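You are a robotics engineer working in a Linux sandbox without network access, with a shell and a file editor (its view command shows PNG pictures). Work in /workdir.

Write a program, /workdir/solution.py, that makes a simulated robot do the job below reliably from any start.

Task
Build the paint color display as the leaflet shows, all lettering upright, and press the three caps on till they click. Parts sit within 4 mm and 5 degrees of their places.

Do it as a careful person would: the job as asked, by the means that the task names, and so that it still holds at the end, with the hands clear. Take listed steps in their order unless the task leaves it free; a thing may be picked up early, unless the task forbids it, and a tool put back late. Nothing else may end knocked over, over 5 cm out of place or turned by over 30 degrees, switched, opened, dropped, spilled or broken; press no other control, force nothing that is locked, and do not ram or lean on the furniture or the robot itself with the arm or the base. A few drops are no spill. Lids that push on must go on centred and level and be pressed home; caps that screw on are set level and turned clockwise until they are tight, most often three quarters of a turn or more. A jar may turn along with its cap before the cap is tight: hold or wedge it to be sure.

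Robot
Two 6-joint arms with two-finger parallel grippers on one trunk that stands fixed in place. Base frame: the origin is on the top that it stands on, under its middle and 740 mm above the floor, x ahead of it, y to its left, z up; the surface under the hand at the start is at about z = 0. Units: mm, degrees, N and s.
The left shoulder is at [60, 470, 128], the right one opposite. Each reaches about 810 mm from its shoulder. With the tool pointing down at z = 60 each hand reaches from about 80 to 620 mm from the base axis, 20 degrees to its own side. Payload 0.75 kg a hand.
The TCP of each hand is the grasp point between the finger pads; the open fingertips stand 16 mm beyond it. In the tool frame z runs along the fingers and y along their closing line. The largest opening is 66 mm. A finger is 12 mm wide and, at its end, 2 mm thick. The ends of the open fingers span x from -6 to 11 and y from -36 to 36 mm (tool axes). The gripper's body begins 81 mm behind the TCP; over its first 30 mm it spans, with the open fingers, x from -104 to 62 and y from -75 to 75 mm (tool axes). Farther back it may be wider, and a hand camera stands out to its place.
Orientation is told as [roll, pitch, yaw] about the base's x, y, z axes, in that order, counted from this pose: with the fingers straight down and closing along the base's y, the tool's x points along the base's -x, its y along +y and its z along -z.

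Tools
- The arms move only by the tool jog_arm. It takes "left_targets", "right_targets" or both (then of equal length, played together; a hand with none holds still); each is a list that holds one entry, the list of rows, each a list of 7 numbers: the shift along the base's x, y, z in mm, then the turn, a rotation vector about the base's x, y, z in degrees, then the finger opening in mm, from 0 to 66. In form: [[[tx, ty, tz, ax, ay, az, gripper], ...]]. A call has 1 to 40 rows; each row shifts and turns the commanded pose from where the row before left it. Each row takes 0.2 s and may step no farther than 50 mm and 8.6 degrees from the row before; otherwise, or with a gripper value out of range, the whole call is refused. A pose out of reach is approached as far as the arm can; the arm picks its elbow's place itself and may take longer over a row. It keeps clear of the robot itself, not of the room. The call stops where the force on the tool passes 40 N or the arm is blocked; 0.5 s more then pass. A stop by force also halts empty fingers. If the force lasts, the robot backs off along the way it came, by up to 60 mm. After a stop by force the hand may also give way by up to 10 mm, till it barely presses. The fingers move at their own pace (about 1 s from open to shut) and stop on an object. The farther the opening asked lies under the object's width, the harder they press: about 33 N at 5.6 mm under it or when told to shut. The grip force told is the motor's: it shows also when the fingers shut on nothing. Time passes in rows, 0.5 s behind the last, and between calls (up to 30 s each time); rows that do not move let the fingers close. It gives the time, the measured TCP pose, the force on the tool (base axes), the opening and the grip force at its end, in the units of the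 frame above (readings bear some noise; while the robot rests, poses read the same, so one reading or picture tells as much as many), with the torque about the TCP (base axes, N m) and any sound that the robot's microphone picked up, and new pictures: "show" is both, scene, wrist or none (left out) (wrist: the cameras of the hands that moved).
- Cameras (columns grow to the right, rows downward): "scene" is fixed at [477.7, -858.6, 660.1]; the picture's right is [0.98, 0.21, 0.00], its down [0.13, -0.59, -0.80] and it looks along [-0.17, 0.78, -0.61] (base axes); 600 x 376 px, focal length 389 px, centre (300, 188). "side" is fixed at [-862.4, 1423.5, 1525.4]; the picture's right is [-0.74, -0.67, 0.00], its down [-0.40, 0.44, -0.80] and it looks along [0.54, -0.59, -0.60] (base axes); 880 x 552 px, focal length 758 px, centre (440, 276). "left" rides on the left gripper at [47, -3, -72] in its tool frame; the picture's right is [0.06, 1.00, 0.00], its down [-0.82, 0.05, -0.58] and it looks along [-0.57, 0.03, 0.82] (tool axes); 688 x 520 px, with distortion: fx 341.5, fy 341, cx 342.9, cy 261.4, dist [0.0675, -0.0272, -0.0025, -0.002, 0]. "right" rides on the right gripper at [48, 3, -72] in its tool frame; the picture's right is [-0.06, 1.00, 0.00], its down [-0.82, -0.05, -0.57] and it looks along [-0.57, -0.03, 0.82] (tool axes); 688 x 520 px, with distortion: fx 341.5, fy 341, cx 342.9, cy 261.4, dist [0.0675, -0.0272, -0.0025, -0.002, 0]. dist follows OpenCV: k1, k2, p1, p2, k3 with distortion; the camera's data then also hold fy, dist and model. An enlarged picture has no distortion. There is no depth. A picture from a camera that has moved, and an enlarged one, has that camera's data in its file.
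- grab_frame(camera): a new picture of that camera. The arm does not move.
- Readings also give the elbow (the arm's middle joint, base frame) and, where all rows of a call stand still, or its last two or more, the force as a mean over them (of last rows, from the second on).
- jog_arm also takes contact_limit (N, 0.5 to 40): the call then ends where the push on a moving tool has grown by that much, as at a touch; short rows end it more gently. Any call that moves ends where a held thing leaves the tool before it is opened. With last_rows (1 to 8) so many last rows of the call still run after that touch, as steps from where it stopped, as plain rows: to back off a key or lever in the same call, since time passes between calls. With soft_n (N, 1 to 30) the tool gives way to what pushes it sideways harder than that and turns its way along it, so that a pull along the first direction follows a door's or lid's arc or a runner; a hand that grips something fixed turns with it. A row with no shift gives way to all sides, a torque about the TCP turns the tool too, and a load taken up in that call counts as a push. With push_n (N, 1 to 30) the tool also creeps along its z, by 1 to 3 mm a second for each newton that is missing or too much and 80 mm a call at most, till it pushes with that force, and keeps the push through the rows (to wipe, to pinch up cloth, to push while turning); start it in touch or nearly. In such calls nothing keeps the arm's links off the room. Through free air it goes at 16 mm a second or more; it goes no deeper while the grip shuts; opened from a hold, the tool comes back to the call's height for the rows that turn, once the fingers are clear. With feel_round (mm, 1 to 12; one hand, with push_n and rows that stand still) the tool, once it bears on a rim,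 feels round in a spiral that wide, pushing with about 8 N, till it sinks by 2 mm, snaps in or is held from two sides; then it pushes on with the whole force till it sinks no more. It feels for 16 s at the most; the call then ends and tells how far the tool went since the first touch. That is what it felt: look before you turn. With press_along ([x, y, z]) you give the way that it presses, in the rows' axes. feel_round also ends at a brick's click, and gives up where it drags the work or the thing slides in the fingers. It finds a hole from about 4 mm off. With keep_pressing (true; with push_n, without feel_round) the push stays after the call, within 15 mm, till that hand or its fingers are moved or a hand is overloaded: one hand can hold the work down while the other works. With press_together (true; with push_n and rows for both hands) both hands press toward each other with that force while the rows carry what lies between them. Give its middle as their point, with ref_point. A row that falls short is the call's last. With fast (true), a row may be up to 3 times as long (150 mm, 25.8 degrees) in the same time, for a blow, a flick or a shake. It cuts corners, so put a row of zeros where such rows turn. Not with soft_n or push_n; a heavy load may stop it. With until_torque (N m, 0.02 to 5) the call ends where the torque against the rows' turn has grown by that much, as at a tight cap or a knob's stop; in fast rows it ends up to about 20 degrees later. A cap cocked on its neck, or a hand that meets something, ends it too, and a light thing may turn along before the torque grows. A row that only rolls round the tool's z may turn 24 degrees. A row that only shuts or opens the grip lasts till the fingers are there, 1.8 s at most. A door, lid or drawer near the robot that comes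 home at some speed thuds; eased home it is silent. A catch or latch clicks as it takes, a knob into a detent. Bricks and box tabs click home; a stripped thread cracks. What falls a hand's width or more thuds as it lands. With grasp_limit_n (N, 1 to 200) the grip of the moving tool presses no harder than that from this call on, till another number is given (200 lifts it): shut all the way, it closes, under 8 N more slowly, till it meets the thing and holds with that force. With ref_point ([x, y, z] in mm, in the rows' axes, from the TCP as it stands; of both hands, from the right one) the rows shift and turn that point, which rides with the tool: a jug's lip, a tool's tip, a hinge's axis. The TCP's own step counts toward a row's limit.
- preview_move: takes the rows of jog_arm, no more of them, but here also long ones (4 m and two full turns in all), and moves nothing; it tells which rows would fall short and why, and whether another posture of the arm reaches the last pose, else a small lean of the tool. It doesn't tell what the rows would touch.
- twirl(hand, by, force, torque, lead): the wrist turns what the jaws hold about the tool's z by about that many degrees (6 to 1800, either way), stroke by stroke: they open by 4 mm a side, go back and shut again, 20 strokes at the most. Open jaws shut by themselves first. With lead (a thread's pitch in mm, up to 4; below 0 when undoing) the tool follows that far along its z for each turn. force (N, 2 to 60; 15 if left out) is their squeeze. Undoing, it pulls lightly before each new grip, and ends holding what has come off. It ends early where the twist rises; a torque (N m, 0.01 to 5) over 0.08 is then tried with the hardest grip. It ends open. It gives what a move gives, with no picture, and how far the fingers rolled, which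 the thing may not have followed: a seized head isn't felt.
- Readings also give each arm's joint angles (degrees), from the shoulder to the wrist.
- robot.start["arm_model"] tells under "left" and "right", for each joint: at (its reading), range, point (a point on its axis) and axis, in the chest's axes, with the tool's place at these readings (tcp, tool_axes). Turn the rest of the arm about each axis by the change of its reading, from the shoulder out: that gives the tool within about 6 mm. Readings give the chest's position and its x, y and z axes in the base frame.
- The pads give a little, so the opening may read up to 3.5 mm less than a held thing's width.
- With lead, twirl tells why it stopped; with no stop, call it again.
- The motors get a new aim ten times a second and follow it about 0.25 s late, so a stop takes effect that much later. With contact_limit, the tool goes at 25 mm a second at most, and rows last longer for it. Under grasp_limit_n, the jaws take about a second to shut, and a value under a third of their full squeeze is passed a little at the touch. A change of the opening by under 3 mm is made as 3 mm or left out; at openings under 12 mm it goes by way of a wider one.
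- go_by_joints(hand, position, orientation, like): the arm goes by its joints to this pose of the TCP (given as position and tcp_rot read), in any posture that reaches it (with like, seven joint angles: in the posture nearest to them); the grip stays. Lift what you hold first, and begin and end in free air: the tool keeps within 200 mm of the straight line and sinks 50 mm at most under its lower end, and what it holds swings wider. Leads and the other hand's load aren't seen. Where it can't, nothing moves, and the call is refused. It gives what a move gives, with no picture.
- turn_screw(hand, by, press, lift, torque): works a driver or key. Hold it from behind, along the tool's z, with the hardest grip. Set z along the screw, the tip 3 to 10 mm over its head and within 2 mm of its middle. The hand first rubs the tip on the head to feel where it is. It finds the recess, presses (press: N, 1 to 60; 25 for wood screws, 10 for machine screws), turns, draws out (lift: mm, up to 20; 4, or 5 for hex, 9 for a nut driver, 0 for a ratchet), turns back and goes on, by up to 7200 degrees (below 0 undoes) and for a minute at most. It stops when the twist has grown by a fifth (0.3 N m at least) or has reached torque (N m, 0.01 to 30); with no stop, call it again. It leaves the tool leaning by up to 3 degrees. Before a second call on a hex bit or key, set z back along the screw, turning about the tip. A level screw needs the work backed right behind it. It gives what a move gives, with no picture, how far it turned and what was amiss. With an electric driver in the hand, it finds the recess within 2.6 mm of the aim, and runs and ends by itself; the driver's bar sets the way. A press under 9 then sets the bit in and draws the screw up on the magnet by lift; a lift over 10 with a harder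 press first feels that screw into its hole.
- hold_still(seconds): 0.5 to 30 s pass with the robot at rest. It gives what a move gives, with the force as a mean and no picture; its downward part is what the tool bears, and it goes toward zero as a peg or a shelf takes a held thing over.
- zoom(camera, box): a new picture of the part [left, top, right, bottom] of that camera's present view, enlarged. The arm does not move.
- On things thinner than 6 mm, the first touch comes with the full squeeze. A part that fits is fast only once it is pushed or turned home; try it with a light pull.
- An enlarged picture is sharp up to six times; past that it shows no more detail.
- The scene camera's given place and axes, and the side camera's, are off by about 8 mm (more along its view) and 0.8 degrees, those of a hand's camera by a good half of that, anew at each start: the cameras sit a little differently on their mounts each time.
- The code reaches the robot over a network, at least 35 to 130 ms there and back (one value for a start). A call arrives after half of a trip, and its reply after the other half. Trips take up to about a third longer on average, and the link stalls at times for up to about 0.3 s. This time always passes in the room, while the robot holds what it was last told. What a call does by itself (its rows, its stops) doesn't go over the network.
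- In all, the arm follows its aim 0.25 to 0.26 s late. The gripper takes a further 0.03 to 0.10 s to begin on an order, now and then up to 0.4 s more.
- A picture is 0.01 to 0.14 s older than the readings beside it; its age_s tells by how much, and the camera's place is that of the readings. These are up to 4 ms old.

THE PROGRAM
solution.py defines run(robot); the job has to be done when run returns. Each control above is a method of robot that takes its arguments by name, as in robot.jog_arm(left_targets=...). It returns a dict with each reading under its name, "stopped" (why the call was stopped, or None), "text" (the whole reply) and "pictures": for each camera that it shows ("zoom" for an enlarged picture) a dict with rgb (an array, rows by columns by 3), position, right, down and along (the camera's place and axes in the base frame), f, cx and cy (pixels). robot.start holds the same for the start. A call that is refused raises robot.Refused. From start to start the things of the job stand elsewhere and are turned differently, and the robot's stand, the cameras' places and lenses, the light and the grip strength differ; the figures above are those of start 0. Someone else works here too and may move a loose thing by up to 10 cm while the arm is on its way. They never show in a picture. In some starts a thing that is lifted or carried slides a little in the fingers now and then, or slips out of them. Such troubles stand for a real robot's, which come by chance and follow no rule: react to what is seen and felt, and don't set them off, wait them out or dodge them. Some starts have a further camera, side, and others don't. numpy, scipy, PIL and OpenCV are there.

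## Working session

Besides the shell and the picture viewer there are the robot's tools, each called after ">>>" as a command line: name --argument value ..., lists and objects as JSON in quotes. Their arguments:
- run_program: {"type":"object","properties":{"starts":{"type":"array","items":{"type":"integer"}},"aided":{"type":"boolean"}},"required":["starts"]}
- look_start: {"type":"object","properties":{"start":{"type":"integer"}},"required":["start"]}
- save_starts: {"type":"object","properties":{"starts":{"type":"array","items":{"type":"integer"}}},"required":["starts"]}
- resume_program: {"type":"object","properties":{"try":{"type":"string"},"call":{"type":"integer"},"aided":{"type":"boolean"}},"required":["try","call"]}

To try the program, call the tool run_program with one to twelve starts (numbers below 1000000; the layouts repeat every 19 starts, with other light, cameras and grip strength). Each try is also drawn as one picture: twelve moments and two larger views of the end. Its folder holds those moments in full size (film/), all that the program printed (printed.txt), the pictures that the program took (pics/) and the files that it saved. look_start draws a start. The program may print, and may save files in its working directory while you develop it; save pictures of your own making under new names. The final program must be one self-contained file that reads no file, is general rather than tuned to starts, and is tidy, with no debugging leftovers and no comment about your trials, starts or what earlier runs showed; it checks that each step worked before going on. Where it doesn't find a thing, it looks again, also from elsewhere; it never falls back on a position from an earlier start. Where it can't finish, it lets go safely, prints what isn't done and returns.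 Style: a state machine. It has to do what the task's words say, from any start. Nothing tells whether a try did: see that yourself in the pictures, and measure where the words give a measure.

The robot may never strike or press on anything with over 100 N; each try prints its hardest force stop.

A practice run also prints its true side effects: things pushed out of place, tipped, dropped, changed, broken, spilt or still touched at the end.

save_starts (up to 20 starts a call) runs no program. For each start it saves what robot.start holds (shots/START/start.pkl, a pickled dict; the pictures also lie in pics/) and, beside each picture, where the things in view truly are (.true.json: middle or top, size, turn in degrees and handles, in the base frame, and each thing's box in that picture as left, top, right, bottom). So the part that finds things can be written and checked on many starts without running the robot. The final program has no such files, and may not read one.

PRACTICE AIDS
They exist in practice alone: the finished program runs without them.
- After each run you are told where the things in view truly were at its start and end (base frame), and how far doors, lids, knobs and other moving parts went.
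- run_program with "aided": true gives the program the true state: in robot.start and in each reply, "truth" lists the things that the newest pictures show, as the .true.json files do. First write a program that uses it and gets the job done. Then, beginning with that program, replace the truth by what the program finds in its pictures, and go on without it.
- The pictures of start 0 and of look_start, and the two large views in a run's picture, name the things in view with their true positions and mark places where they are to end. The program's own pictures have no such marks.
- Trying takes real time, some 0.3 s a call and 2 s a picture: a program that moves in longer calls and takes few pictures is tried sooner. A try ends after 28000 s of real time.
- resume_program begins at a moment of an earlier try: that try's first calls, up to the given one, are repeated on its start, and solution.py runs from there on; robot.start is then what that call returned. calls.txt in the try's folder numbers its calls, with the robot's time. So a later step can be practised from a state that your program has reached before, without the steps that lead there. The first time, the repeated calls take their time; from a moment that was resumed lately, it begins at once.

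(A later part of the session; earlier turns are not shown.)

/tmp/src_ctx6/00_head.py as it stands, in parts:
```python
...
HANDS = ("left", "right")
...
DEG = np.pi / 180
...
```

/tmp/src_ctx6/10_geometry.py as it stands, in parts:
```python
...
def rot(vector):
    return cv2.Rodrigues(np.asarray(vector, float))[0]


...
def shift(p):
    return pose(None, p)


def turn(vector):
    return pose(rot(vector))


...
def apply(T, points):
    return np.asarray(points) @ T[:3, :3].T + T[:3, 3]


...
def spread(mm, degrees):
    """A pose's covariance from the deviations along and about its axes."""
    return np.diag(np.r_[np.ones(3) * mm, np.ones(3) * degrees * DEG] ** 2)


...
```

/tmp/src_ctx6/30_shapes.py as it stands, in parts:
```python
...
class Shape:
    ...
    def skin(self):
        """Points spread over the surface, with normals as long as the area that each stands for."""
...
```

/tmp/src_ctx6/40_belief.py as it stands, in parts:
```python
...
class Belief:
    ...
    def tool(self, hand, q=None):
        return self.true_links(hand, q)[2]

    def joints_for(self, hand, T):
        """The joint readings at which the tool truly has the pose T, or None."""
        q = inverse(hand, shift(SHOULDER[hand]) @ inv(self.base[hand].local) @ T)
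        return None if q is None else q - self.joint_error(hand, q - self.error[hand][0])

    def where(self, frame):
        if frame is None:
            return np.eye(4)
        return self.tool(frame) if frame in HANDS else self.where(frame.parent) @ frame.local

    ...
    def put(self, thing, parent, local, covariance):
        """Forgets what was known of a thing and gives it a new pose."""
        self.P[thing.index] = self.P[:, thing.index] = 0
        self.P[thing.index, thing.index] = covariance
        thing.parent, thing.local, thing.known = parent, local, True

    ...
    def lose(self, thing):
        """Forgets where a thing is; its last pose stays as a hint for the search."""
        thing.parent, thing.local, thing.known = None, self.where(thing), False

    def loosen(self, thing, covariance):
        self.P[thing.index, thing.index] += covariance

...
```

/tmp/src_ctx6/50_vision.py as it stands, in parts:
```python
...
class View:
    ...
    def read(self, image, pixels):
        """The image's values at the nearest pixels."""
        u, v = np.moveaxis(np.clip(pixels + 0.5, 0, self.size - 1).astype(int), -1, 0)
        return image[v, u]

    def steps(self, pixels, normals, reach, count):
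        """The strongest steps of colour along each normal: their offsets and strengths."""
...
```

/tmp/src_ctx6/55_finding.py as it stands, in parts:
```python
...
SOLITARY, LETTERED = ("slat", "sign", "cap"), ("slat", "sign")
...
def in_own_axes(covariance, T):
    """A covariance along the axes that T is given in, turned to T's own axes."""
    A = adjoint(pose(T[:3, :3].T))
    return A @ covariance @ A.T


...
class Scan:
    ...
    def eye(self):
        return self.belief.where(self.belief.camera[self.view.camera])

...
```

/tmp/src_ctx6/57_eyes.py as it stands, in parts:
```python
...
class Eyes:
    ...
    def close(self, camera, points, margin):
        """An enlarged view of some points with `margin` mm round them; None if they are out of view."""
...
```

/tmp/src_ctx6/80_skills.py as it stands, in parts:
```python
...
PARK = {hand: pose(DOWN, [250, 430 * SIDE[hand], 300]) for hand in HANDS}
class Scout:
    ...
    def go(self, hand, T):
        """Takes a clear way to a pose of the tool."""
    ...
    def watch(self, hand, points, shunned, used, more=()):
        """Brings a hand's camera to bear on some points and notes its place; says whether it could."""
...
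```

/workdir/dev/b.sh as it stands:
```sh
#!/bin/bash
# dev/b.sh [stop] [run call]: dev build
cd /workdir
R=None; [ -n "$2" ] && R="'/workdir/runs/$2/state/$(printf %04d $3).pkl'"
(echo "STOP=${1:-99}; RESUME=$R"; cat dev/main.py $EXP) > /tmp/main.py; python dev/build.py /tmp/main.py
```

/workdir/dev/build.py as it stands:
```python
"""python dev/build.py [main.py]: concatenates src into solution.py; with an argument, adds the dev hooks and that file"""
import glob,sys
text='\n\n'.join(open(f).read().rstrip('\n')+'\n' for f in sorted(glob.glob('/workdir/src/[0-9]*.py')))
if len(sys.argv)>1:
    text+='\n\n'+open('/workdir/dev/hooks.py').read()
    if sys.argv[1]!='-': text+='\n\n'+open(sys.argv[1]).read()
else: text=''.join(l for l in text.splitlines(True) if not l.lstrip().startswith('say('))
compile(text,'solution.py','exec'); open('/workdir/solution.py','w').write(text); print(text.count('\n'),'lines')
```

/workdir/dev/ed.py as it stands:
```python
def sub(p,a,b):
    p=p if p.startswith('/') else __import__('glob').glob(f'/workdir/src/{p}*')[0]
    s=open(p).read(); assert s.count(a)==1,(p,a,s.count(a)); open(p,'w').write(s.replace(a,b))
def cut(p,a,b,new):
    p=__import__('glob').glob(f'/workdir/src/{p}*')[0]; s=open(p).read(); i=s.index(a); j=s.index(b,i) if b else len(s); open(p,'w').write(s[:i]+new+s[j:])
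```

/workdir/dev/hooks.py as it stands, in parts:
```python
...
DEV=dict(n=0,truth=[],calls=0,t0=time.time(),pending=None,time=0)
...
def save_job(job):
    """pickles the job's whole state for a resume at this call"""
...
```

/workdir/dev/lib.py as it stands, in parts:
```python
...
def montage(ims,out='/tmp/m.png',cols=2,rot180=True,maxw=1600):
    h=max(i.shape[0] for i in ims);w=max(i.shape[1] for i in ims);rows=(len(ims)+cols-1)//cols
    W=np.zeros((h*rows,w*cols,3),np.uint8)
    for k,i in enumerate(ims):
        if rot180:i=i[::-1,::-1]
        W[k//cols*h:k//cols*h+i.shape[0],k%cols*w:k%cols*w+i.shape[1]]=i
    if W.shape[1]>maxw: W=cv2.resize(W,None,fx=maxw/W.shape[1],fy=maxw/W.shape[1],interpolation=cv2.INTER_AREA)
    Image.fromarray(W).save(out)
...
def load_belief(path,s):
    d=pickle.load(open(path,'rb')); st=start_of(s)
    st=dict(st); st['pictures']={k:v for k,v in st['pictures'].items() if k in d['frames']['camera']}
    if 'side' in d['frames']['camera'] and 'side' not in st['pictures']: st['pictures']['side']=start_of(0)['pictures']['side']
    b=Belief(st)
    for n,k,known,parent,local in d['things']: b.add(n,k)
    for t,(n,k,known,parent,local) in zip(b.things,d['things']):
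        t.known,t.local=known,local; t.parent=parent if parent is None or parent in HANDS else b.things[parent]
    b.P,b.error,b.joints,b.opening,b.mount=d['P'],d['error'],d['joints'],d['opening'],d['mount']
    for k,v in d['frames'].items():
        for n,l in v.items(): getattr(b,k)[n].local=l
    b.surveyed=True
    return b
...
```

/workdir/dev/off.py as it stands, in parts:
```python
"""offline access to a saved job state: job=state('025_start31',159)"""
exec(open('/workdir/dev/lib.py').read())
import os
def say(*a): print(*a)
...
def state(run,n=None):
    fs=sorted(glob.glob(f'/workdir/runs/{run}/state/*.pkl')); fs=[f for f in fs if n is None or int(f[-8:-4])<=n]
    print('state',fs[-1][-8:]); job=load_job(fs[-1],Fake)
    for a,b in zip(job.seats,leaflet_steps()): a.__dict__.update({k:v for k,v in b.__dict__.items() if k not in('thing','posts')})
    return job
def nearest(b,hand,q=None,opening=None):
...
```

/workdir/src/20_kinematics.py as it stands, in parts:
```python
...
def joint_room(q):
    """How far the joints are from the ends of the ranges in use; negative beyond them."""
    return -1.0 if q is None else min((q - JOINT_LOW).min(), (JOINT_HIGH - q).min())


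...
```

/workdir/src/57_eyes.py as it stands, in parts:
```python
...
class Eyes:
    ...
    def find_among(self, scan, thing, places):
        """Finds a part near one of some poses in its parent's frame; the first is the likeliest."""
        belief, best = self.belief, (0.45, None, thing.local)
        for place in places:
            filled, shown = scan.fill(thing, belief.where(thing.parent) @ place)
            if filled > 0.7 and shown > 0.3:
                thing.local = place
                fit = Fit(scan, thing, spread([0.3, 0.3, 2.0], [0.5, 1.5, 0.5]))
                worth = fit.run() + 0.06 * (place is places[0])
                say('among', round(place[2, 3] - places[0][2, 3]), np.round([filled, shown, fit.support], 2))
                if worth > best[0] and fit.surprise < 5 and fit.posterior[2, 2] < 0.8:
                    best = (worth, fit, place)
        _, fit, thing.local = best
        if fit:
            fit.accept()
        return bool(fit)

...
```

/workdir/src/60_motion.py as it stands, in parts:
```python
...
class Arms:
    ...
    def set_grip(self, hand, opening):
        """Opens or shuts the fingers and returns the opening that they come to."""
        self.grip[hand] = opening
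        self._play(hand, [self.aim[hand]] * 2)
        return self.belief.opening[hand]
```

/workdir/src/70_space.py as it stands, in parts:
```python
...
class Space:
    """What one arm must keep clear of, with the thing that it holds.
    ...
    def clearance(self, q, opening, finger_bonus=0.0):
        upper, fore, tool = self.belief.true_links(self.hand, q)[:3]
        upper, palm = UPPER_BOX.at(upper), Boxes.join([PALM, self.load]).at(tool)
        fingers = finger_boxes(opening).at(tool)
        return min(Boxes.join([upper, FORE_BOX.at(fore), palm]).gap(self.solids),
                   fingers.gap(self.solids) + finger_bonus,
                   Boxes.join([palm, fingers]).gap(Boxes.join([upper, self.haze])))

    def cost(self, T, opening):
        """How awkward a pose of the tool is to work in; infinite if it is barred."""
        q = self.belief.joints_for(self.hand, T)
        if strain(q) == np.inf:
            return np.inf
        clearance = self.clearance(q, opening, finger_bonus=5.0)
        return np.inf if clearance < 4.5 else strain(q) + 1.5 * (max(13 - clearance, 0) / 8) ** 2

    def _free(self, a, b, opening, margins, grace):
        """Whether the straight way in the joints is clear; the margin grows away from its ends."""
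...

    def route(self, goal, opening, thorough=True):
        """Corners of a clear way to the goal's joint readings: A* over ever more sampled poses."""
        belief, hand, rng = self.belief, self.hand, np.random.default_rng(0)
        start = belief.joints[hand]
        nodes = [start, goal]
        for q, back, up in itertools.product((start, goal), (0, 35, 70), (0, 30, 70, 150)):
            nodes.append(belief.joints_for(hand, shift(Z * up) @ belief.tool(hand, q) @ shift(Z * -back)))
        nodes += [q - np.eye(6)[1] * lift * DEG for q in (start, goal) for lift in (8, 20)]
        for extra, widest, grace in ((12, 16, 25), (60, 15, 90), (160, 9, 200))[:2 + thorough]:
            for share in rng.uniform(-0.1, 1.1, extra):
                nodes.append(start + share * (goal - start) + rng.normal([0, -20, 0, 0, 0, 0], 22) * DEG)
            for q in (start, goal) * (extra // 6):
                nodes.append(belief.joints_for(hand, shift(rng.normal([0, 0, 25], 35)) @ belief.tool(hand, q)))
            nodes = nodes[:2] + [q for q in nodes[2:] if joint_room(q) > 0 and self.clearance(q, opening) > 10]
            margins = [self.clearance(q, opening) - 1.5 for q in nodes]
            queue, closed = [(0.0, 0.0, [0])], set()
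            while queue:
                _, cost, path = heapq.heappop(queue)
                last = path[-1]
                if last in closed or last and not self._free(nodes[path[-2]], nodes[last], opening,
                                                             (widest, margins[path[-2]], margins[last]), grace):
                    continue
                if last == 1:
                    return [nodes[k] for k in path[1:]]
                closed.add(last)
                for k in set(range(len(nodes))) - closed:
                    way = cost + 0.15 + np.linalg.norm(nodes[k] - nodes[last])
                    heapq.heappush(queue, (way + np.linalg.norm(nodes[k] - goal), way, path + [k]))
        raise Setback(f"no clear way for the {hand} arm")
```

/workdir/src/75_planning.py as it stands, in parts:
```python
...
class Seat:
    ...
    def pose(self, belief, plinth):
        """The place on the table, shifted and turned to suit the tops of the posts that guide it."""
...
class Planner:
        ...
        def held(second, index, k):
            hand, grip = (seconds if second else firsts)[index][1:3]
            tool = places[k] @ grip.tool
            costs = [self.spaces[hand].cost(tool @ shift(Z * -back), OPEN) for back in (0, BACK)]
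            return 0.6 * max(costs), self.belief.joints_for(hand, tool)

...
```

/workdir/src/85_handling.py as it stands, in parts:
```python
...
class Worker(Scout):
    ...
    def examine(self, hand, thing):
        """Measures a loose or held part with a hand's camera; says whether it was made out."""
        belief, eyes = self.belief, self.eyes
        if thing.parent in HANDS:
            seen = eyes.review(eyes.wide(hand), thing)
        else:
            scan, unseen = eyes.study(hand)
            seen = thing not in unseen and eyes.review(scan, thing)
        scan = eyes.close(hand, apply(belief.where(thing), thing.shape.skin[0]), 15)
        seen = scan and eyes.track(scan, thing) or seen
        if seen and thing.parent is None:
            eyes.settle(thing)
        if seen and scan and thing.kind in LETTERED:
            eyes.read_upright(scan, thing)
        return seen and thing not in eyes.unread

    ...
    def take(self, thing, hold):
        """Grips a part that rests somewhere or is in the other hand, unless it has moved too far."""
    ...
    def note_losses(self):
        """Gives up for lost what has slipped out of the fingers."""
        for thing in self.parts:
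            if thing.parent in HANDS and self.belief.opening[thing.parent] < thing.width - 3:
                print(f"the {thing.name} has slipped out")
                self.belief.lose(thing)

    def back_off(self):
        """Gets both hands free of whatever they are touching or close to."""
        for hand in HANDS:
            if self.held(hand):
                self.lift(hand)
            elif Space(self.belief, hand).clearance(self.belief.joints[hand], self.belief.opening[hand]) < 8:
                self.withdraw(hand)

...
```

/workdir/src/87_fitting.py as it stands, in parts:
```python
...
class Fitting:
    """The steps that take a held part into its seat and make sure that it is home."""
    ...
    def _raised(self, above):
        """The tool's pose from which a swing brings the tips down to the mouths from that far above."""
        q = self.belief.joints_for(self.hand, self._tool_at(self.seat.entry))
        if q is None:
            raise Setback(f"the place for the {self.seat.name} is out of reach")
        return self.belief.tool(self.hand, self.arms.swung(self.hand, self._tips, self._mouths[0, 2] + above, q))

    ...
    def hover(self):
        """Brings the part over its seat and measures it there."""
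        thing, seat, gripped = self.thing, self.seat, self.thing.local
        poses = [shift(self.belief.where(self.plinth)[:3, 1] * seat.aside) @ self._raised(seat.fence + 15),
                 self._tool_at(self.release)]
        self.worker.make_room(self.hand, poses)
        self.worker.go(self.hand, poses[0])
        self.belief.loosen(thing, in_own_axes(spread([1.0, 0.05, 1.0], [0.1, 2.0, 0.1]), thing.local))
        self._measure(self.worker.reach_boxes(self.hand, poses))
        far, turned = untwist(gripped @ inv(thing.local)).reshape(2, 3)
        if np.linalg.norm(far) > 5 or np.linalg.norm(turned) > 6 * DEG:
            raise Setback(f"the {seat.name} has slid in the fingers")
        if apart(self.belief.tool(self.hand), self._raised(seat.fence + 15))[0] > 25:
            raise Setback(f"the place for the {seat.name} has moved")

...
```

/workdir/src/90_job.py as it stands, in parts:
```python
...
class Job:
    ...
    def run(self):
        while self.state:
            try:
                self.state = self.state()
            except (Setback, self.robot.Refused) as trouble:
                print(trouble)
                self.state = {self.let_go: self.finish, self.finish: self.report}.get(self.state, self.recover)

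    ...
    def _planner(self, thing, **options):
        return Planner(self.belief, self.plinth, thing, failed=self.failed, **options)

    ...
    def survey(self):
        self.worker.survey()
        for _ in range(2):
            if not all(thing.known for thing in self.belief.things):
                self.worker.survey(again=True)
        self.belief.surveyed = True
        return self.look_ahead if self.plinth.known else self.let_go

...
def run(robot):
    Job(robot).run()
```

View /tmp/m.png

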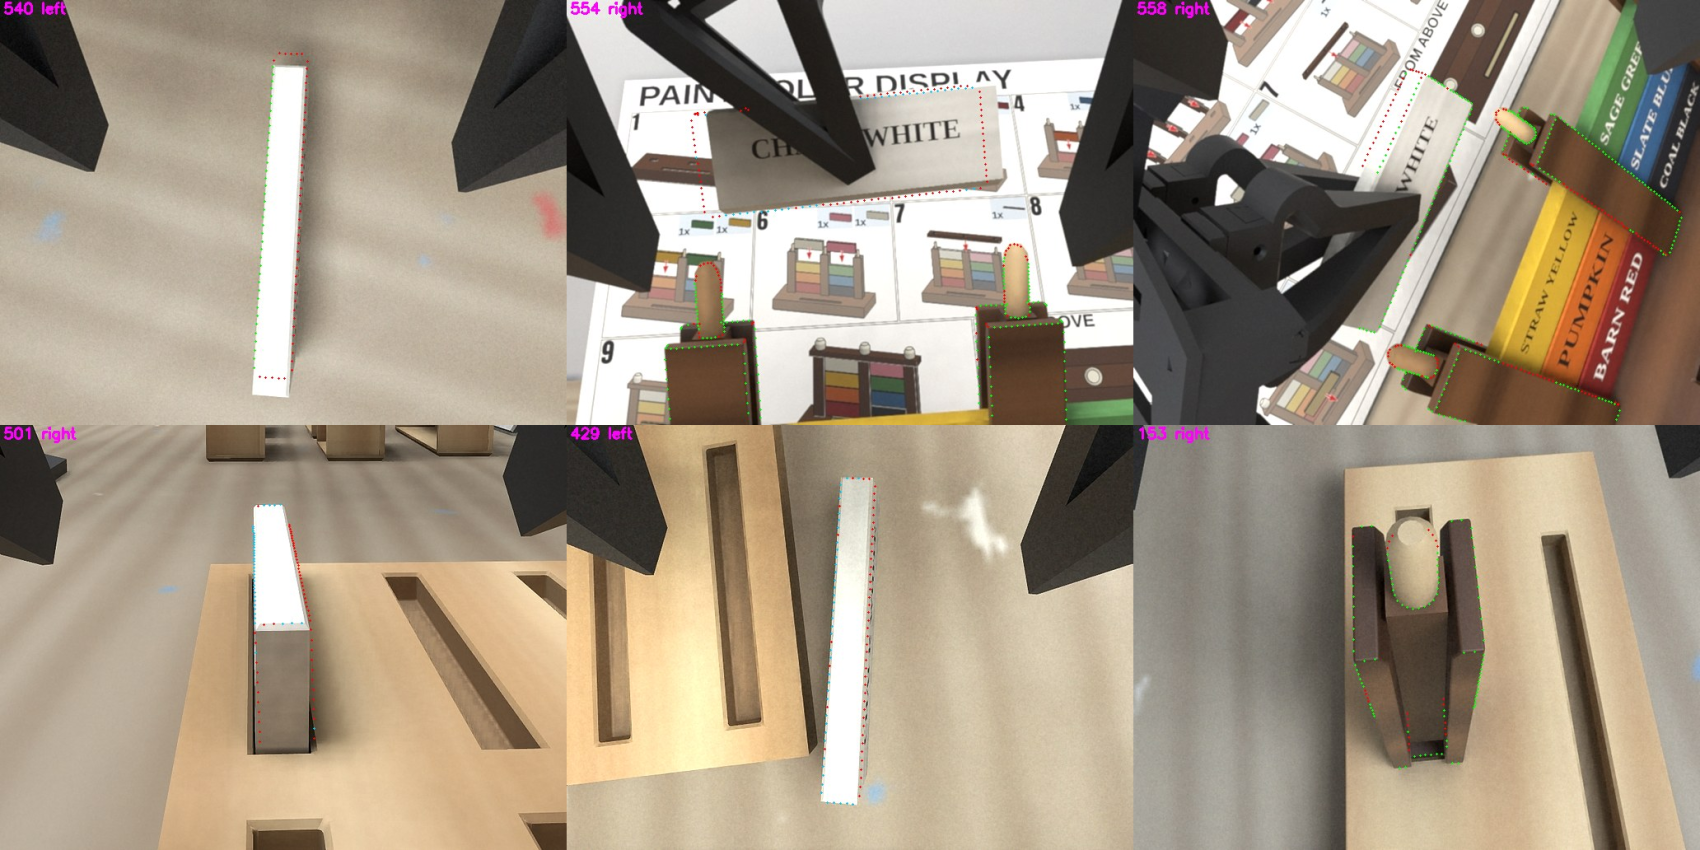

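```bash
cd /workdir; cat > /tmp/e.py <<'E'
exec(open('/workdir/dev/ed.py').read())
sub('85','''        scan = eyes.close(hand, apply(belief.where(thing), thing.shape.skin[0]), 15)
''','''        if thing.kind in LETTERED and thing.parent is None:
            belief.loosen(thing, in_own_axes(spread([4, 4, 0.7], [1.5, 1.5, 2.5]), thing.local))
        scan = eyes.close(hand, apply(belief.where(thing), thing.shape.skin[0]), 15)
''')
sub('57','worth = fit.run() + 0.06 * (place is places[0])','worth = fit.run() + (-0.05 if place is not places[0] else 0.14 if filled > 0.85 else 0.06)')
sub('87','''        if np.linalg.norm(far) > 5''','''        say('in hand', far, turned / DEG)
        if np.linalg.norm(far) > 5''')
sub('70','''    def route(self''','''    def _way_out(self, q, opening):
        """Joint readings that lead up and out of a tight place, found by small random steps."""
        belief, rng, trail, room = self.belief, np.random.default_rng(0), [], self.clearance(q, opening)
        while room < 25 and len(trail) < 30:
            T, best = belief.tool(self.hand, q), (-np.inf, q, room)
            for step, spin in zip(rng.normal([0, 0, 4], 7, (30, 3)), rng.normal(0, 3 * DEG, (30, 3))):
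                there = belief.joints_for(self.hand, shift(step) @ T @ turn(spin))
                if joint_room(there) > min(joint_room(q), 0):
                    gained = self.clearance(there, opening)
                    if gained > min(room - 0.3, 12):
                        best = max(best, (gained + 0.25 * step[2], there, gained), key=lambda entry: entry[0])
            _, q, room = best
            trail.append(q)
        return trail

    def route(self''')
sub('70','''            margins = [''','''            if extra > 100:
                nodes += self._way_out(start, opening) + self._way_out(goal, opening)
            margins = [''')
E
python /tmp/e.py; cat > /tmp/a.py <<'E'
exec(open('/workdir/dev/off.py').read())
job=state('033_start58',731); b=job.belief; sp=Space(b,'right'); op=b.opening['right']
t=time.time(); tr=sp._way_out(b.joints['right'],op); print(time.time()-t,[(round(sp.clearance(q,op)),round(b.tool('right',q)[2,3])) for q in tr])
for name,T in (('park',PARK['right']),('hover',Fitting(job.worker,job.worker.held('right'),job.seat)._raised(15))):
    g=b.joints_for('right',T); t=time.time(); print(nearest(b,'right',g))
    try: r=sp.route(g,op); print(name,time.time()-t,[(round(sp.clearance(q,op)),round(b.tool('right',q)[2,3])) for q in r])
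    except Setback as e: print(name,e,time.time()-t)
E
python /tmp/a.py
```

```text
state 0731.pkl
0.12746667861938477 [(19, 79), (19, 89), (25, 103)]
[(30.0, 'fingers', 'black10'), (30.0, 'fingers', 'blue12'), (30.0, 'fingers', 'cap17')]
park no clear way for the right arm 0.980339765548706
[(14.7, 'load', 'post6'), (17.8, 'fingers', 'post6'), (25.4, 'load', 'rail4')]
hover no clear way for the right arm 1.0850772857666016
```

```bash
cd /workdir; cat > /tmp/a.py <<'E'
exec(open('/workdir/dev/off.py').read())
job=state('033_start58',731); b=job.belief; sp=Space(b,'right'); op=b.opening['right']
q0=b.joints['right']; tr=[q0]+sp._way_out(q0,op)
for a,c in zip(tr,tr[1:]): print([round(sp.clearance(a+(c-a)*s,op),1) for s in np.linspace(0,1,6)],sp._free(a,c,op,(9,sp.clearance(a,op)-1.5,sp.clearance(c,op)-1.5),200))
q=tr[-1]; print(np.round(q/DEG),nearest(b,'right',q))
for up in (20,40,80,120,160): 
    g=b.joints_for('right',shift(Z*up)@b.tool('right',q)); print(up,np.round(g/DEG) if g is not None else None,g is not None and nearest(b,'right',g))
for l in (3,6,10,20): print(l,nearest(b,'right',q-np.eye(6)[1]*l*DEG))
E
python /tmp/a.py
```

```text
state 0731.pkl
[np.float64(7.6), np.float64(6.6), np.float64(10.0), np.float64(13.2), np.float64(16.1), np.float64(18.9)] False
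[np.float64(18.9), np.float64(18.9), np.float64(18.8), np.float64(18.8), np.float64(18.7), np.float64(18.7)] True
[np.float64(18.7), np.float64(19.8), np.float64(21.0), np.float64(22.4), np.float64(23.8), np.float64(25.2)] True
[ 36.  46.  47.  21.  76. -78.] [(25.2, 'palm', 'rail4'), (28.7, 'palm', 'leaflet3'), (30.0, 'fingers', 'black10')]
20 [ 36.  46.  43.  21.  79. -77.] [(30.0, 'fingers', 'black10'), (30.0, 'fingers', 'blue12'), (30.0, 'fingers', 'cap17')]
40 [ 36.  46.  38.  21.  83. -75.] [(30.0, 'fingers', 'black10'), (30.0, 'fingers', 'blue12'), (30.0, 'fingers', 'cap17')]
80 [ 36.  51.  22.  20.  94. -71.] [(30.0, 'fingers', 'black10'), (30.0, 'fingers', 'blue12'), (30.0, 'fingers', 'cap17')]
120 None False
160 None False
3 [(30.0, 'fingers', 'black10'), (30.0, 'fingers', 'blue12'), (30.0, 'fingers', 'cap17')]
6 [(30.0, 'fingers', 'black10'), (30.0, 'fingers', 'blue12'), (30.0, 'fingers', 'cap17')]
10 [(30.0, 'fingers', 'black10'), (30.0, 'fingers', 'blue12'), (30.0, 'fingers', 'cap17')]
20 [(30.0, 'fingers', 'black10'), (30.0, 'fingers', 'blue12'), (30.0, 'fingers', 'cap17')]
```

```bash
cd /workdir; cat > /tmp/e.py <<'E'
exec(open('/workdir/dev/ed.py').read())
sub('70','''            if extra > 100:
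                nodes += self._way_out(start, opening) + self._way_out(goal, opening)
            margins = [self.clearance(q, opening) - 1.5 for q in nodes]''','''            if leeway > 2:
                nodes += self._way_out(start, opening) + self._way_out(goal, opening)
            margins = [self.clearance(q, opening) - leeway for q in nodes]''')
sub('70','for extra, widest, grace in ((12, 16, 25), (60, 15, 90), (160, 9, 200))[:2 + thorough]:',
 'stages = ((12, 16, 25, 1.5), (60, 15, 90, 1.5), (80, 12, 90, 2.5), (160, 9, 200, 4.0))\n        for extra, widest, grace, leeway in stages[:4 if thorough else 2]:')
sub('70','rng.normal([0, 0, 4], 7, (30, 3)), rng.normal(0, 3 * DEG, (30, 3))','rng.normal([0, 0, 3], 5, (30, 3)), rng.normal(0, 2 * DEG, (30, 3))')
E
python /tmp/e.py; cat > /tmp/a.py <<'E'
exec(open('/workdir/dev/off.py').read())
job=state('033_start58',731); b=job.belief; sp=Space(b,'right'); op=b.opening['right']
for name,T in (('park',PARK['right']),('hover',Fitting(job.worker,job.worker.held('right'),job.seat)._raised(15))):
    g=b.joints_for('right',T); t=time.time()
    try: r=sp.route(g,op); print(name,time.time()-t,[(round(sp.clearance(q,op)),round(b.tool('right',q)[2,3])) for q in r])
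    except Setback as e: print(name,e,time.time()-t)
E
python /tmp/a.py
```

```text
state 0731.pkl
park 0.5755808353424072 [(30, 229), (30, 300)]
hover 1.2602698802947998 [(30, 252), (19, 228), (15, 224)]
```

```bash
cd /workdir; cat > /tmp/exp.py <<'E'
def experiment(job):
    w=job.worker; b=job.belief; arms=w.arms; R=job.robot; rng=np.random.default_rng(int(os.getcwd().split('start')[1]))
    job.survey(); os.makedirs('drop',exist_ok=True); n=0
    parts=sorted([t for t in w.parts if t.known],key=lambda t:['sign','rail','cap','slat','post'].index(t.kind))
    caps=[t for t in parts if t.kind=='cap']
    def truth_near(thing,p):
        R.grab_frame(camera=w.fixed_cameras[-1]); T1=list(DEV['truth']); R.grab_frame(camera='scene')
        key={'sign':'sign','rail':'rail','cap':'cap','post':'grooved'}.get(thing.kind,thing.name)
        c=[t for t in T1+DEV['truth'] if key in t['name']]
        others=[b.where(o)[:3,3] for o in w.parts if o is not thing and o.known and o.name==thing.name]
        c=[t for t in c if all(np.linalg.norm(o-t['centre'])>20 for o in others)]
        return min(c,key=lambda t:np.linalg.norm(np.array(t['centre'])[:2]-p[:2]),default=None)
    for thing in parts:
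        try:
            for _ in range(3):
                if thing.parent not in HANDS and thing.known:
                    picks=job._planner(thing).picks()
                    if picks: w.take(thing,picks[0])
            if thing.parent not in HANDS: say('not picked',thing.name); continue
            hand=thing.parent; T0=b.tool(hand); P=b.where(w.plinth)[:3,3]
            for _ in range(60):
                s=rng.uniform(.15,1); p=(1-s)*T0[:3,3]+s*(P+[0,rng.uniform(-80,80),0]); p[2]=rng.uniform(120,270)+(60 if thing.kind=='post' else 0)
                T=pose(rot(Z*rng.uniform(-1,1))@rot(rng.normal(0,.2,3))@T0[:3,:3],p)
                if Space(b,hand).cost(T,30)<2: break
            w.go(hand,T); arms.heard=''; arms.set_grip(hand,40.); R.hold_still(seconds=3); p=b.where(thing)[:3,3]; b.lose(thing); w.go(hand,PARK[hand])
            t=truth_near(thing,p)
            say('DROP',n,thing.name,'from',np.round(p),t and (t['centre'],t['yaw'],t.get('tilt')))
            at=np.array([t['centre'] if t else [*p[:2],15]],float); used=[]
            for k in range(2):
                if w.watch(hand,at,np.diag([1,1,0])*(1-.5*k),used):
                    wide=R.grab_frame(camera=hand)['pictures'][hand]; t=min([u for u in DEV['truth'] if t and u['name']==t['name']],key=lambda u:np.linalg.norm(u['centre']-at[0]),default=t)
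                    keep=[]; z0=R._r.zoom
                    class Z_:
                        def zoom(s,**kw): r=R.zoom(**kw); keep.append(r['pictures']['zoom']); return r
                    w.eyes.robot=Z_(); w.eyes.close(hand,at,25+thing.shape.size.max()/2); w.eyes.robot=R
                    save_job(job); pickle.dump(dict(call=DEV['calls'],hand=hand,part=w.parts.index(thing),wide=wide,zoom=keep[0] if keep else None,truth=t),open(f'drop/{n:02d}_{k}.pkl','wb'))
            if t:
                b.put(thing,None,pose(rot(Z*t['yaw']*DEG)@rot(X*(t.get('tilt') or 0)*DEG),t['centre']),spread(5,5))
            n+=1; w.go(hand,PARK[hand])
        except Setback as e:
            print(e); w.note_losses(); w.back_off()
            for h in HANDS:
                if w.held(h): arms.set_grip(h,40.); b.lose(w.held(h))
E
EXP=/tmp/exp.py dev/b.sh
```

```text
2605 lines
```

>>> run_program --starts '[62,65,66]' --aided true

```text
start 62: the program ran to its end; ended at 949 s after 523 calls; force stops 0; side effects: none; picture: runs/034_start62/film.png
truly, at the start (base frame, mm): display plinth middle [398.0, -163.0, 17.0], turned -88.0 degrees; title sign middle [174.0, -246.0, 12.0], turned 102.0 degrees; top rail middle [175.0, -189.0, 6.0], turned 139.0 degrees; grooved post middle [485.0, -357.0, 93.0], turned -96.0 degrees; grooved post middle [478.0, -422.0, 93.0], turned -96.0 degrees; grooved post middle [471.0, -488.0, 93.0], turned -96.0 degrees; red sample slat middle [326.0, 337.0, 16.0], turned -106.0 degrees; orange sample slat middle [486.0, 145.0, 16.0], turned -131.0 degrees; yellow sample slat middle [205.0, -64.0, 16.0], turned -16.0 degrees; white sample slat middle [292.0, 224.0, 22.0], turned -90.0 degrees; black sample slat middle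 [456.0, 21.0, 16.0], turned 164.0 degrees; blue sample slat middle [141.0, 45.0, 16.0], turned 140.0 degrees; green sample slat middle [235.0, 52.0, 16.0], turned -103.0 degrees; pink sample slat middle [141.0, 130.0, 16.0], turned 134.0 degrees; china post cap middle [443.0, -564.0, 12.0], turned -169.0 degrees; china post cap middle [249.0, -325.0, 12.0], turned 94.0 degrees
truly, at the end (base frame, mm):

start 65: the program ran to its end; ended at 940 s after 522 calls; force stops 0; side effects: none; picture: runs/034_start65/film.png
truly, at the start (base frame, mm): display plinth middle [432.0, 62.0, 17.0], turned -81.0 degrees; title sign middle [458.0, -109.0, 16.0], turned -7.0 degrees; top rail middle [180.0, 254.0, 6.0], turned -120.0 degrees; grooved post middle [414.0, -193.0, 93.0], turned -82.0 degrees; grooved post middle [422.0, -259.0, 93.0], turned -82.0 degrees; grooved post middle [431.0, -324.0, 93.0], turned -82.0 degrees; red sample slat middle [241.0, 16.0, 16.0], turned 143.0 degrees; orange sample slat middle [350.0, 519.0, 16.0], turned 9.0 degrees; yellow sample slat middle [472.0, 303.0, 16.0], turned 68.0 degrees; white sample slat middle [292.0, 424.0, 22.0], turned -90.0 degrees; black sample slat middle [418.0, 424.0, 22.0], turned -90.0 degrees; blue sample slat middle [208.0, 458.0, 16.0], turned -85.0 degrees; green sample slat middle [497.0, 418.0, 16.0], turned -92.0 degrees; pink sample slat middle [292.0, 316.0, 22.0], turned -90.0 degrees; china post cap middle [310.0, -23.0, 12.0], turned -171.0 degrees; china post cap middle [305.0, -385.0, 12.0], turned -56.0 degrees
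truly, at the end (base frame, mm): display plinth middle [432.0, 62.0, 17.0], turned -81.0 degrees; title sign middle [564.0, -114.0, 53.0], turned 157.0 degrees; top rail middle [201.0, 236.0, 6.0], turned -103.0 degrees; grooved post middle [318.0, -166.0, 12.0], turned 55.0 degrees; grooved post middle [577.0, -171.0, 11.0], turned -89.0 degrees; grooved post middle [443.0, -146.0, 88.0], turned -84.0 degrees; red sample slat middle [225.0, 37.0, 5.0], turned -3.0 degrees; orange sample slat middle [480.0, 421.0, 11.0], turned -139.0 degrees; yellow sample slat middle [491.0, 298.0, 5.0], turned 75.0 degrees; white sample slat middle [347.0, 334.0, 20.0], turned 81.0 degrees; black sample slat middle [456.0, 265.0, 10.0], turned -104.0 degrees; blue sample slat middle [251.0, 366.0, 11.0], turned -83.0 degrees; green sample slat middle [519.0, 419.0, 5.0], turned -90.0 degrees; pink sample slat middle [334.0, 175.0, 16.0], turned 106.0 degrees; china post cap middle [443.0, 22.0, 45.0], turned 11.0 degrees; china post cap middle [325.0, -206.0, 11.0], turned 30.0 degrees

start 66: the program ran to its end; ended at 957 s after 533 calls; force stops 0; side effects: none; picture: runs/034_start66/film.png
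truly, at the start (base frame, mm): display plinth middle [257.0, -11.0, 17.0], turned -92.0 degrees; title sign middle [68.0, -245.0, 16.0], turned 103.0 degrees; top rail middle [137.0, -115.0, 6.0], turned 91.0 degrees; grooved post middle [332.0, -216.0, 93.0], turned -70.0 degrees; grooved post middle [355.0, -278.0, 93.0], turned -70.0 degrees; grooved post middle [377.0, -340.0, 93.0], turned -70.0 degrees; red sample slat middle [560.0, 208.0, 16.0], turned -144.0 degrees; orange sample slat middle [263.0, 315.0, 22.0], turned -87.0 degrees; yellow sample slat middle [372.0, 9.0, 16.0], turned -68.0 degrees; white sample slat middle [106.0, 63.0, 16.0], turned -132.0 degrees; black sample slat middle [65.0, 173.0, 16.0], turned 86.0 degrees; blue sample slat middle [291.0, 416.0, 16.0], turned 153.0 degrees; green sample slat middle [386.0, 186.0, 16.0], turned -135.0 degrees; pink sample slat middle [396.0, 342.0, 16.0], turned -52.0 degrees; china post cap middle [93.0, -339.0, 12.0], turned 154.0 degrees; china post cap middle [238.0, -485.0, 12.0], turned 84.0 degrees
truly, at the end (base frame, mm): display plinth middle [257.0, -11.0, 17.0], turned -92.0 degrees; title sign middle [274.0, 8.0, 38.0], turned 100.0 degrees; top rail middle [108.0, -60.0, 6.0], turned 88.0 degrees; grooved post middle [209.0, -223.0, 28.0], turned -91.0 degrees; grooved post middle [336.0, -66.0, 35.0], turned 93.0 degrees; grooved post middle [429.0, -298.0, 11.0], turned -156.0 degrees; red sample slat middle [354.0, 97.0, 5.0], turned 38.0 degrees; orange sample slat middle [264.0, 237.0, 29.0], turned -86.0 degrees; yellow sample slat middle [138.0, -87.0, 5.0], turned 89.0 degrees; white sample slat middle [213.0, 40.0, 39.0], turned -86.0 degrees; black sample slat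 middle [228.0, -54.0, 39.0], turned 110.0 degrees; blue sample slat middle [277.0, -163.0, 37.0], turned 135.0 degrees; green sample slat middle [352.0, 88.0, 14.0], turned -76.0 degrees; pink sample slat middle [354.0, 189.0, 16.0], turned -69.0 degrees; china post cap middle [337.0, -171.0, 12.0], turned 34.0 degrees; china post cap middle [255.0, -451.0, 11.0], turned 12.0 degrees
```

```bash
cd /workdir; for s in 62 65 66; do grep -v '^ *$' runs/034_start$s/printed.txt | grep -vE ' pic[0-9]|STATE' | sed -E 's/^\[[0-9]* [0-9]*s\] //; s/DROP //; s/SOUND heard/~/; s/\.0//g; s/  */ /g' | cut -c1-110 | tr '\n' ';' | cut -c1-1500; echo; done
```

```text
~ thud;0 sign from [ 379. -124. 143.] ([386, -122, 38], 135, 90);~ thud;1 rail from [ 229. -186. 199.] ([229, -194, 6], 157, 180);~ thud;2 cap from [ 310. -245. 113.] ([345, -313, 11], 142, 90);~ thud;3 cap from [ 432. -428. 231.] ([434, -434, 40], -144, 0);~ thud;4 cap from [ 389. -157. 202.] None;~ thud;5 red from [357. 126. 180.] ([326, 337, 16], -106, 0);~ thud;6 black from [418. -68. 163.] ([456, 21, 16], 164, 0);~ thud;7 orange from [457. 72. 144.] ([486, 145, 16], -131, 0);~ thud;8 blue from [234. -42. 234.] ([141, 45, 16], 140, 0);the yellow is not where it was;~ thud;9 green from [305. -65. 242.] ([235, 52, 16], -103, 0);~ thud;10 white from [314. 103. 185.] ([292, 224, 22], -90, 0);~ thud;11 pink from [344. -36. 234.] ([141, 130, 16], 134, 0);~ thud;12 post from [ 466. -245. 234.] ([485, -357, 93], -96, 0);13 post from [ 443. -318. 148.] ([478, -422, 93], -96, 0);14 post from [ 439. -352. 133.] ([471, -488, 93], -96, 0);END 754s wall;

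0 sign from [455. -61. 158.] ([564, -114, 53], 157, 77);1 rail from [225. 220. 107.] ([201, 236, 6], -103, 0);2 cap from [402. -5. 118.] ([443, 22, 45], 11, 90);~ thud;3 cap from [ 321. -157. 243.] None;~ thud;4 cap from [ 357. -187. 159.] ([325, -206, 11], 30, 90);~ thud;5 red from [364. 42. 163.] ([225, 37, 5], -3, 90);6 black from [409. 300. 146.] ([456, 264, 10], -104, 67);~ thud, thud;7 orange from [390. 271. 257.] ([480, 419, 11], -140, 85);~ thud;8 blue from [255. 372. 199.] ([251, 366, 11], -83, 117);the yellow is not where it was;not picked green;~ thud;9 white from [374. 214. 164.] ([346, 334, 20], 81, 90);10 pink from [330. 219. 149.] ([334, 175, 16], 106, 0);~ thud;11 post from [ 422. -139. 256.] ([318, -166, 12], 55, 90);~ thud;12 post from [ 440. -187. 181.] ([577, -171, 11], -89, 90);13 post from [ 436. -155. 133.] ([443, -146, 88], -84, 0);END 772s wall;

0 sign from [248. 2. 122.] ([256, 3, 50], 100, 0);~ thud;1 rail from [196. -63. 241.] ([112, -60, 6], 87, 180);~ thud;2 cap from [ 145. -235. 137.] ([255, -451, 11], 11, 90);~ thud;3 cap from [ 316. -135. 123.] ([337, -171, 12], 34, 158);~ thud;4 cap from [ 247. -212. 255.] None;~ thud;5 red from [322. 83. 230.] ([560, 208, 16], -144, 0);6 black from [243. -32. 124.] ([65, 173, 16], 86, 0);~ thud;7 orange from [262. 237. 169.] ([263, 315, 22], -87, 0);~ thud;8 blue from [249. 18. 221.] ([291, 416, 16], 153, 0);~ thud;9 yellow from [271. 7. 209.] ([138, -87, 5], 89, 90);10 green from [288. 90. 137.] ([352, 88, 14], -76, 90);~ thud;11 white from [218. 22. 171.] ([213, 40, 39], -86, 90);~ thud;12 pink from [349. 226. 254.] ([354, 189, 16], -69, 0);13 post from [292. -65. 186.] ([209, -223, 28], -91, 104);14 post from [ 311. -131. 130.] ([336, -66, 35], 93, 70);~ thud;15 post from [ 324. -221. 256.] ([429, -298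, 11], -156, 90);END 765s wall;
```

```bash
cd /workdir; cat > /tmp/a.py <<'E'
exec(open('/workdir/dev/lib.py').read())
ims=[]
for s,ns in ((62,[0,2,3]),(65,[0,2,4,6,7,8,9,11,12]),(66,[2,3,10,11,13,14])):
    for n in ns:
        try: d=pickle.load(open(f'runs/034_start{s}/drop/{n:02d}_0.pkl','rb'))
        except Exception: continue
        im=np.ascontiguousarray(cv2.resize(np.clip((d['zoom'] or d['wide'])['rgb']*1.2,0,255).astype(np.uint8),(300,227),interpolation=cv2.INTER_AREA)[::-1,::-1]); cv2.putText(im,f'{s}/{n}',(3,15),0,.55,(255,0,255),2); ims.append(im)
montage(ims,cols=6,rot180=False,maxw=1800)
E
python /tmp/a.py
```

```text
(no output)
```

View /tmp/m.png

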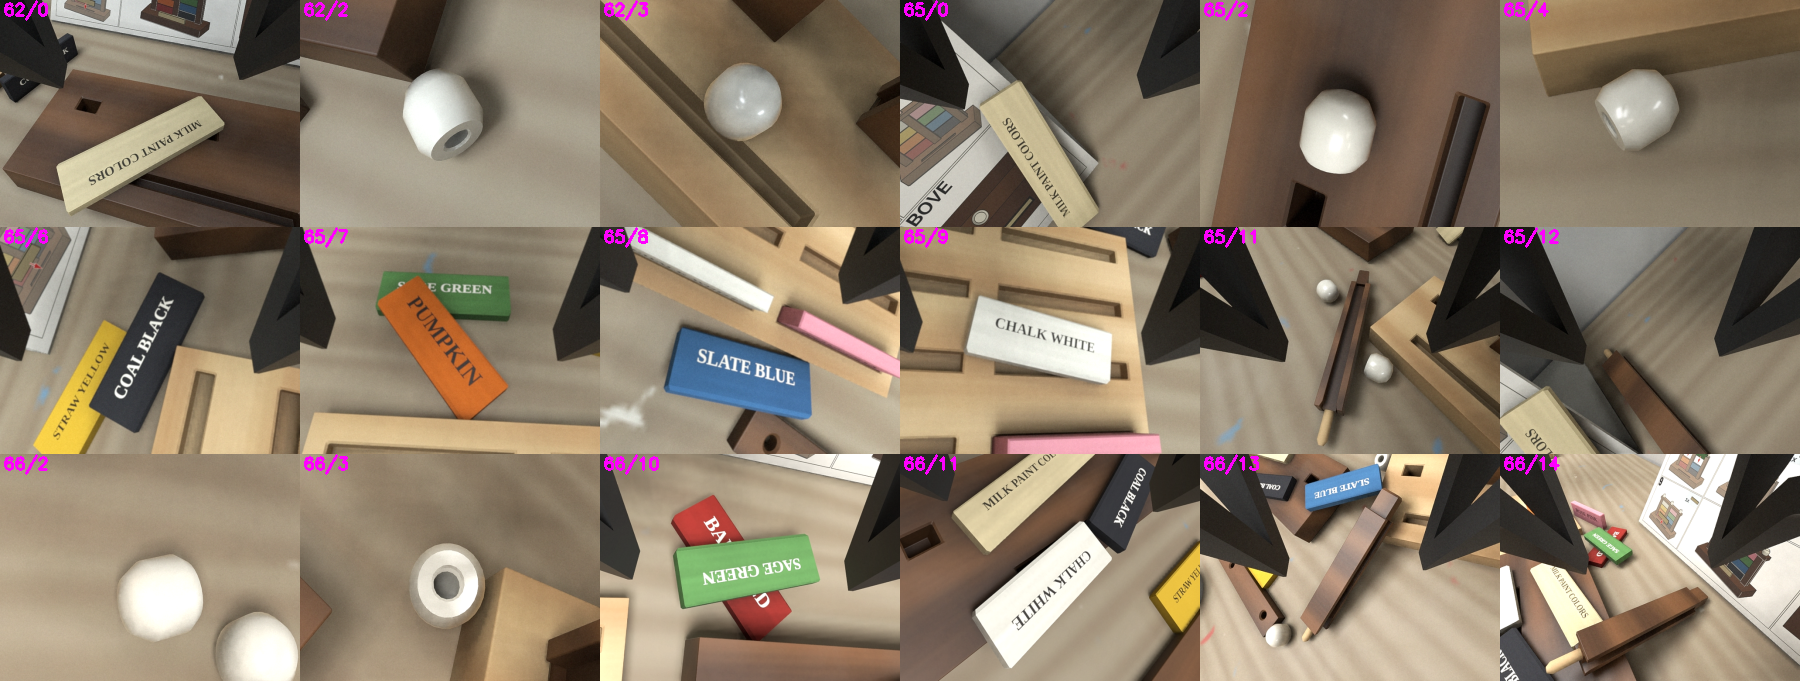

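```bash
cd /workdir; wc -l src/*; ls dev; cat dev/b.sh
```

```text
    26 src/00_head.py
   135 src/10_geometry.py
    98 src/20_kinematics.py
   185 src/30_shapes.py
   173 src/40_belief.py
   161 src/50_vision.py
   147 src/55_finding.py
   219 src/57_eyes.py
   195 src/60_motion.py
   102 src/70_space.py
   261 src/75_planning.py
   157 src/80_skills.py
   144 src/85_handling.py
   191 src/87_fitting.py
   208 src/90_job.py
  2402 total
__pycache__
b.sh
bel
build.py
cal1.pkl
cmp.py
ed.py
fit0.py
hooks.py
kin.py
lib.py
log.sh
main.py
mkbel.py
mont.py
off.py
ov.py
pfit.py
st.sh
tplan.py
truth.txt
xlib.py
#!/bin/bash
# dev/b.sh [stop] [run call]: dev build
cd /workdir
R=None; [ -n "$2" ] && R="'/workdir/runs/$2/state/$(printf %04d $3).pkl'"
(echo "STOP=${1:-99}; RESUME=$R"; cat dev/main.py $EXP) > /tmp/main.py; python dev/build.py /tmp/main.py
```

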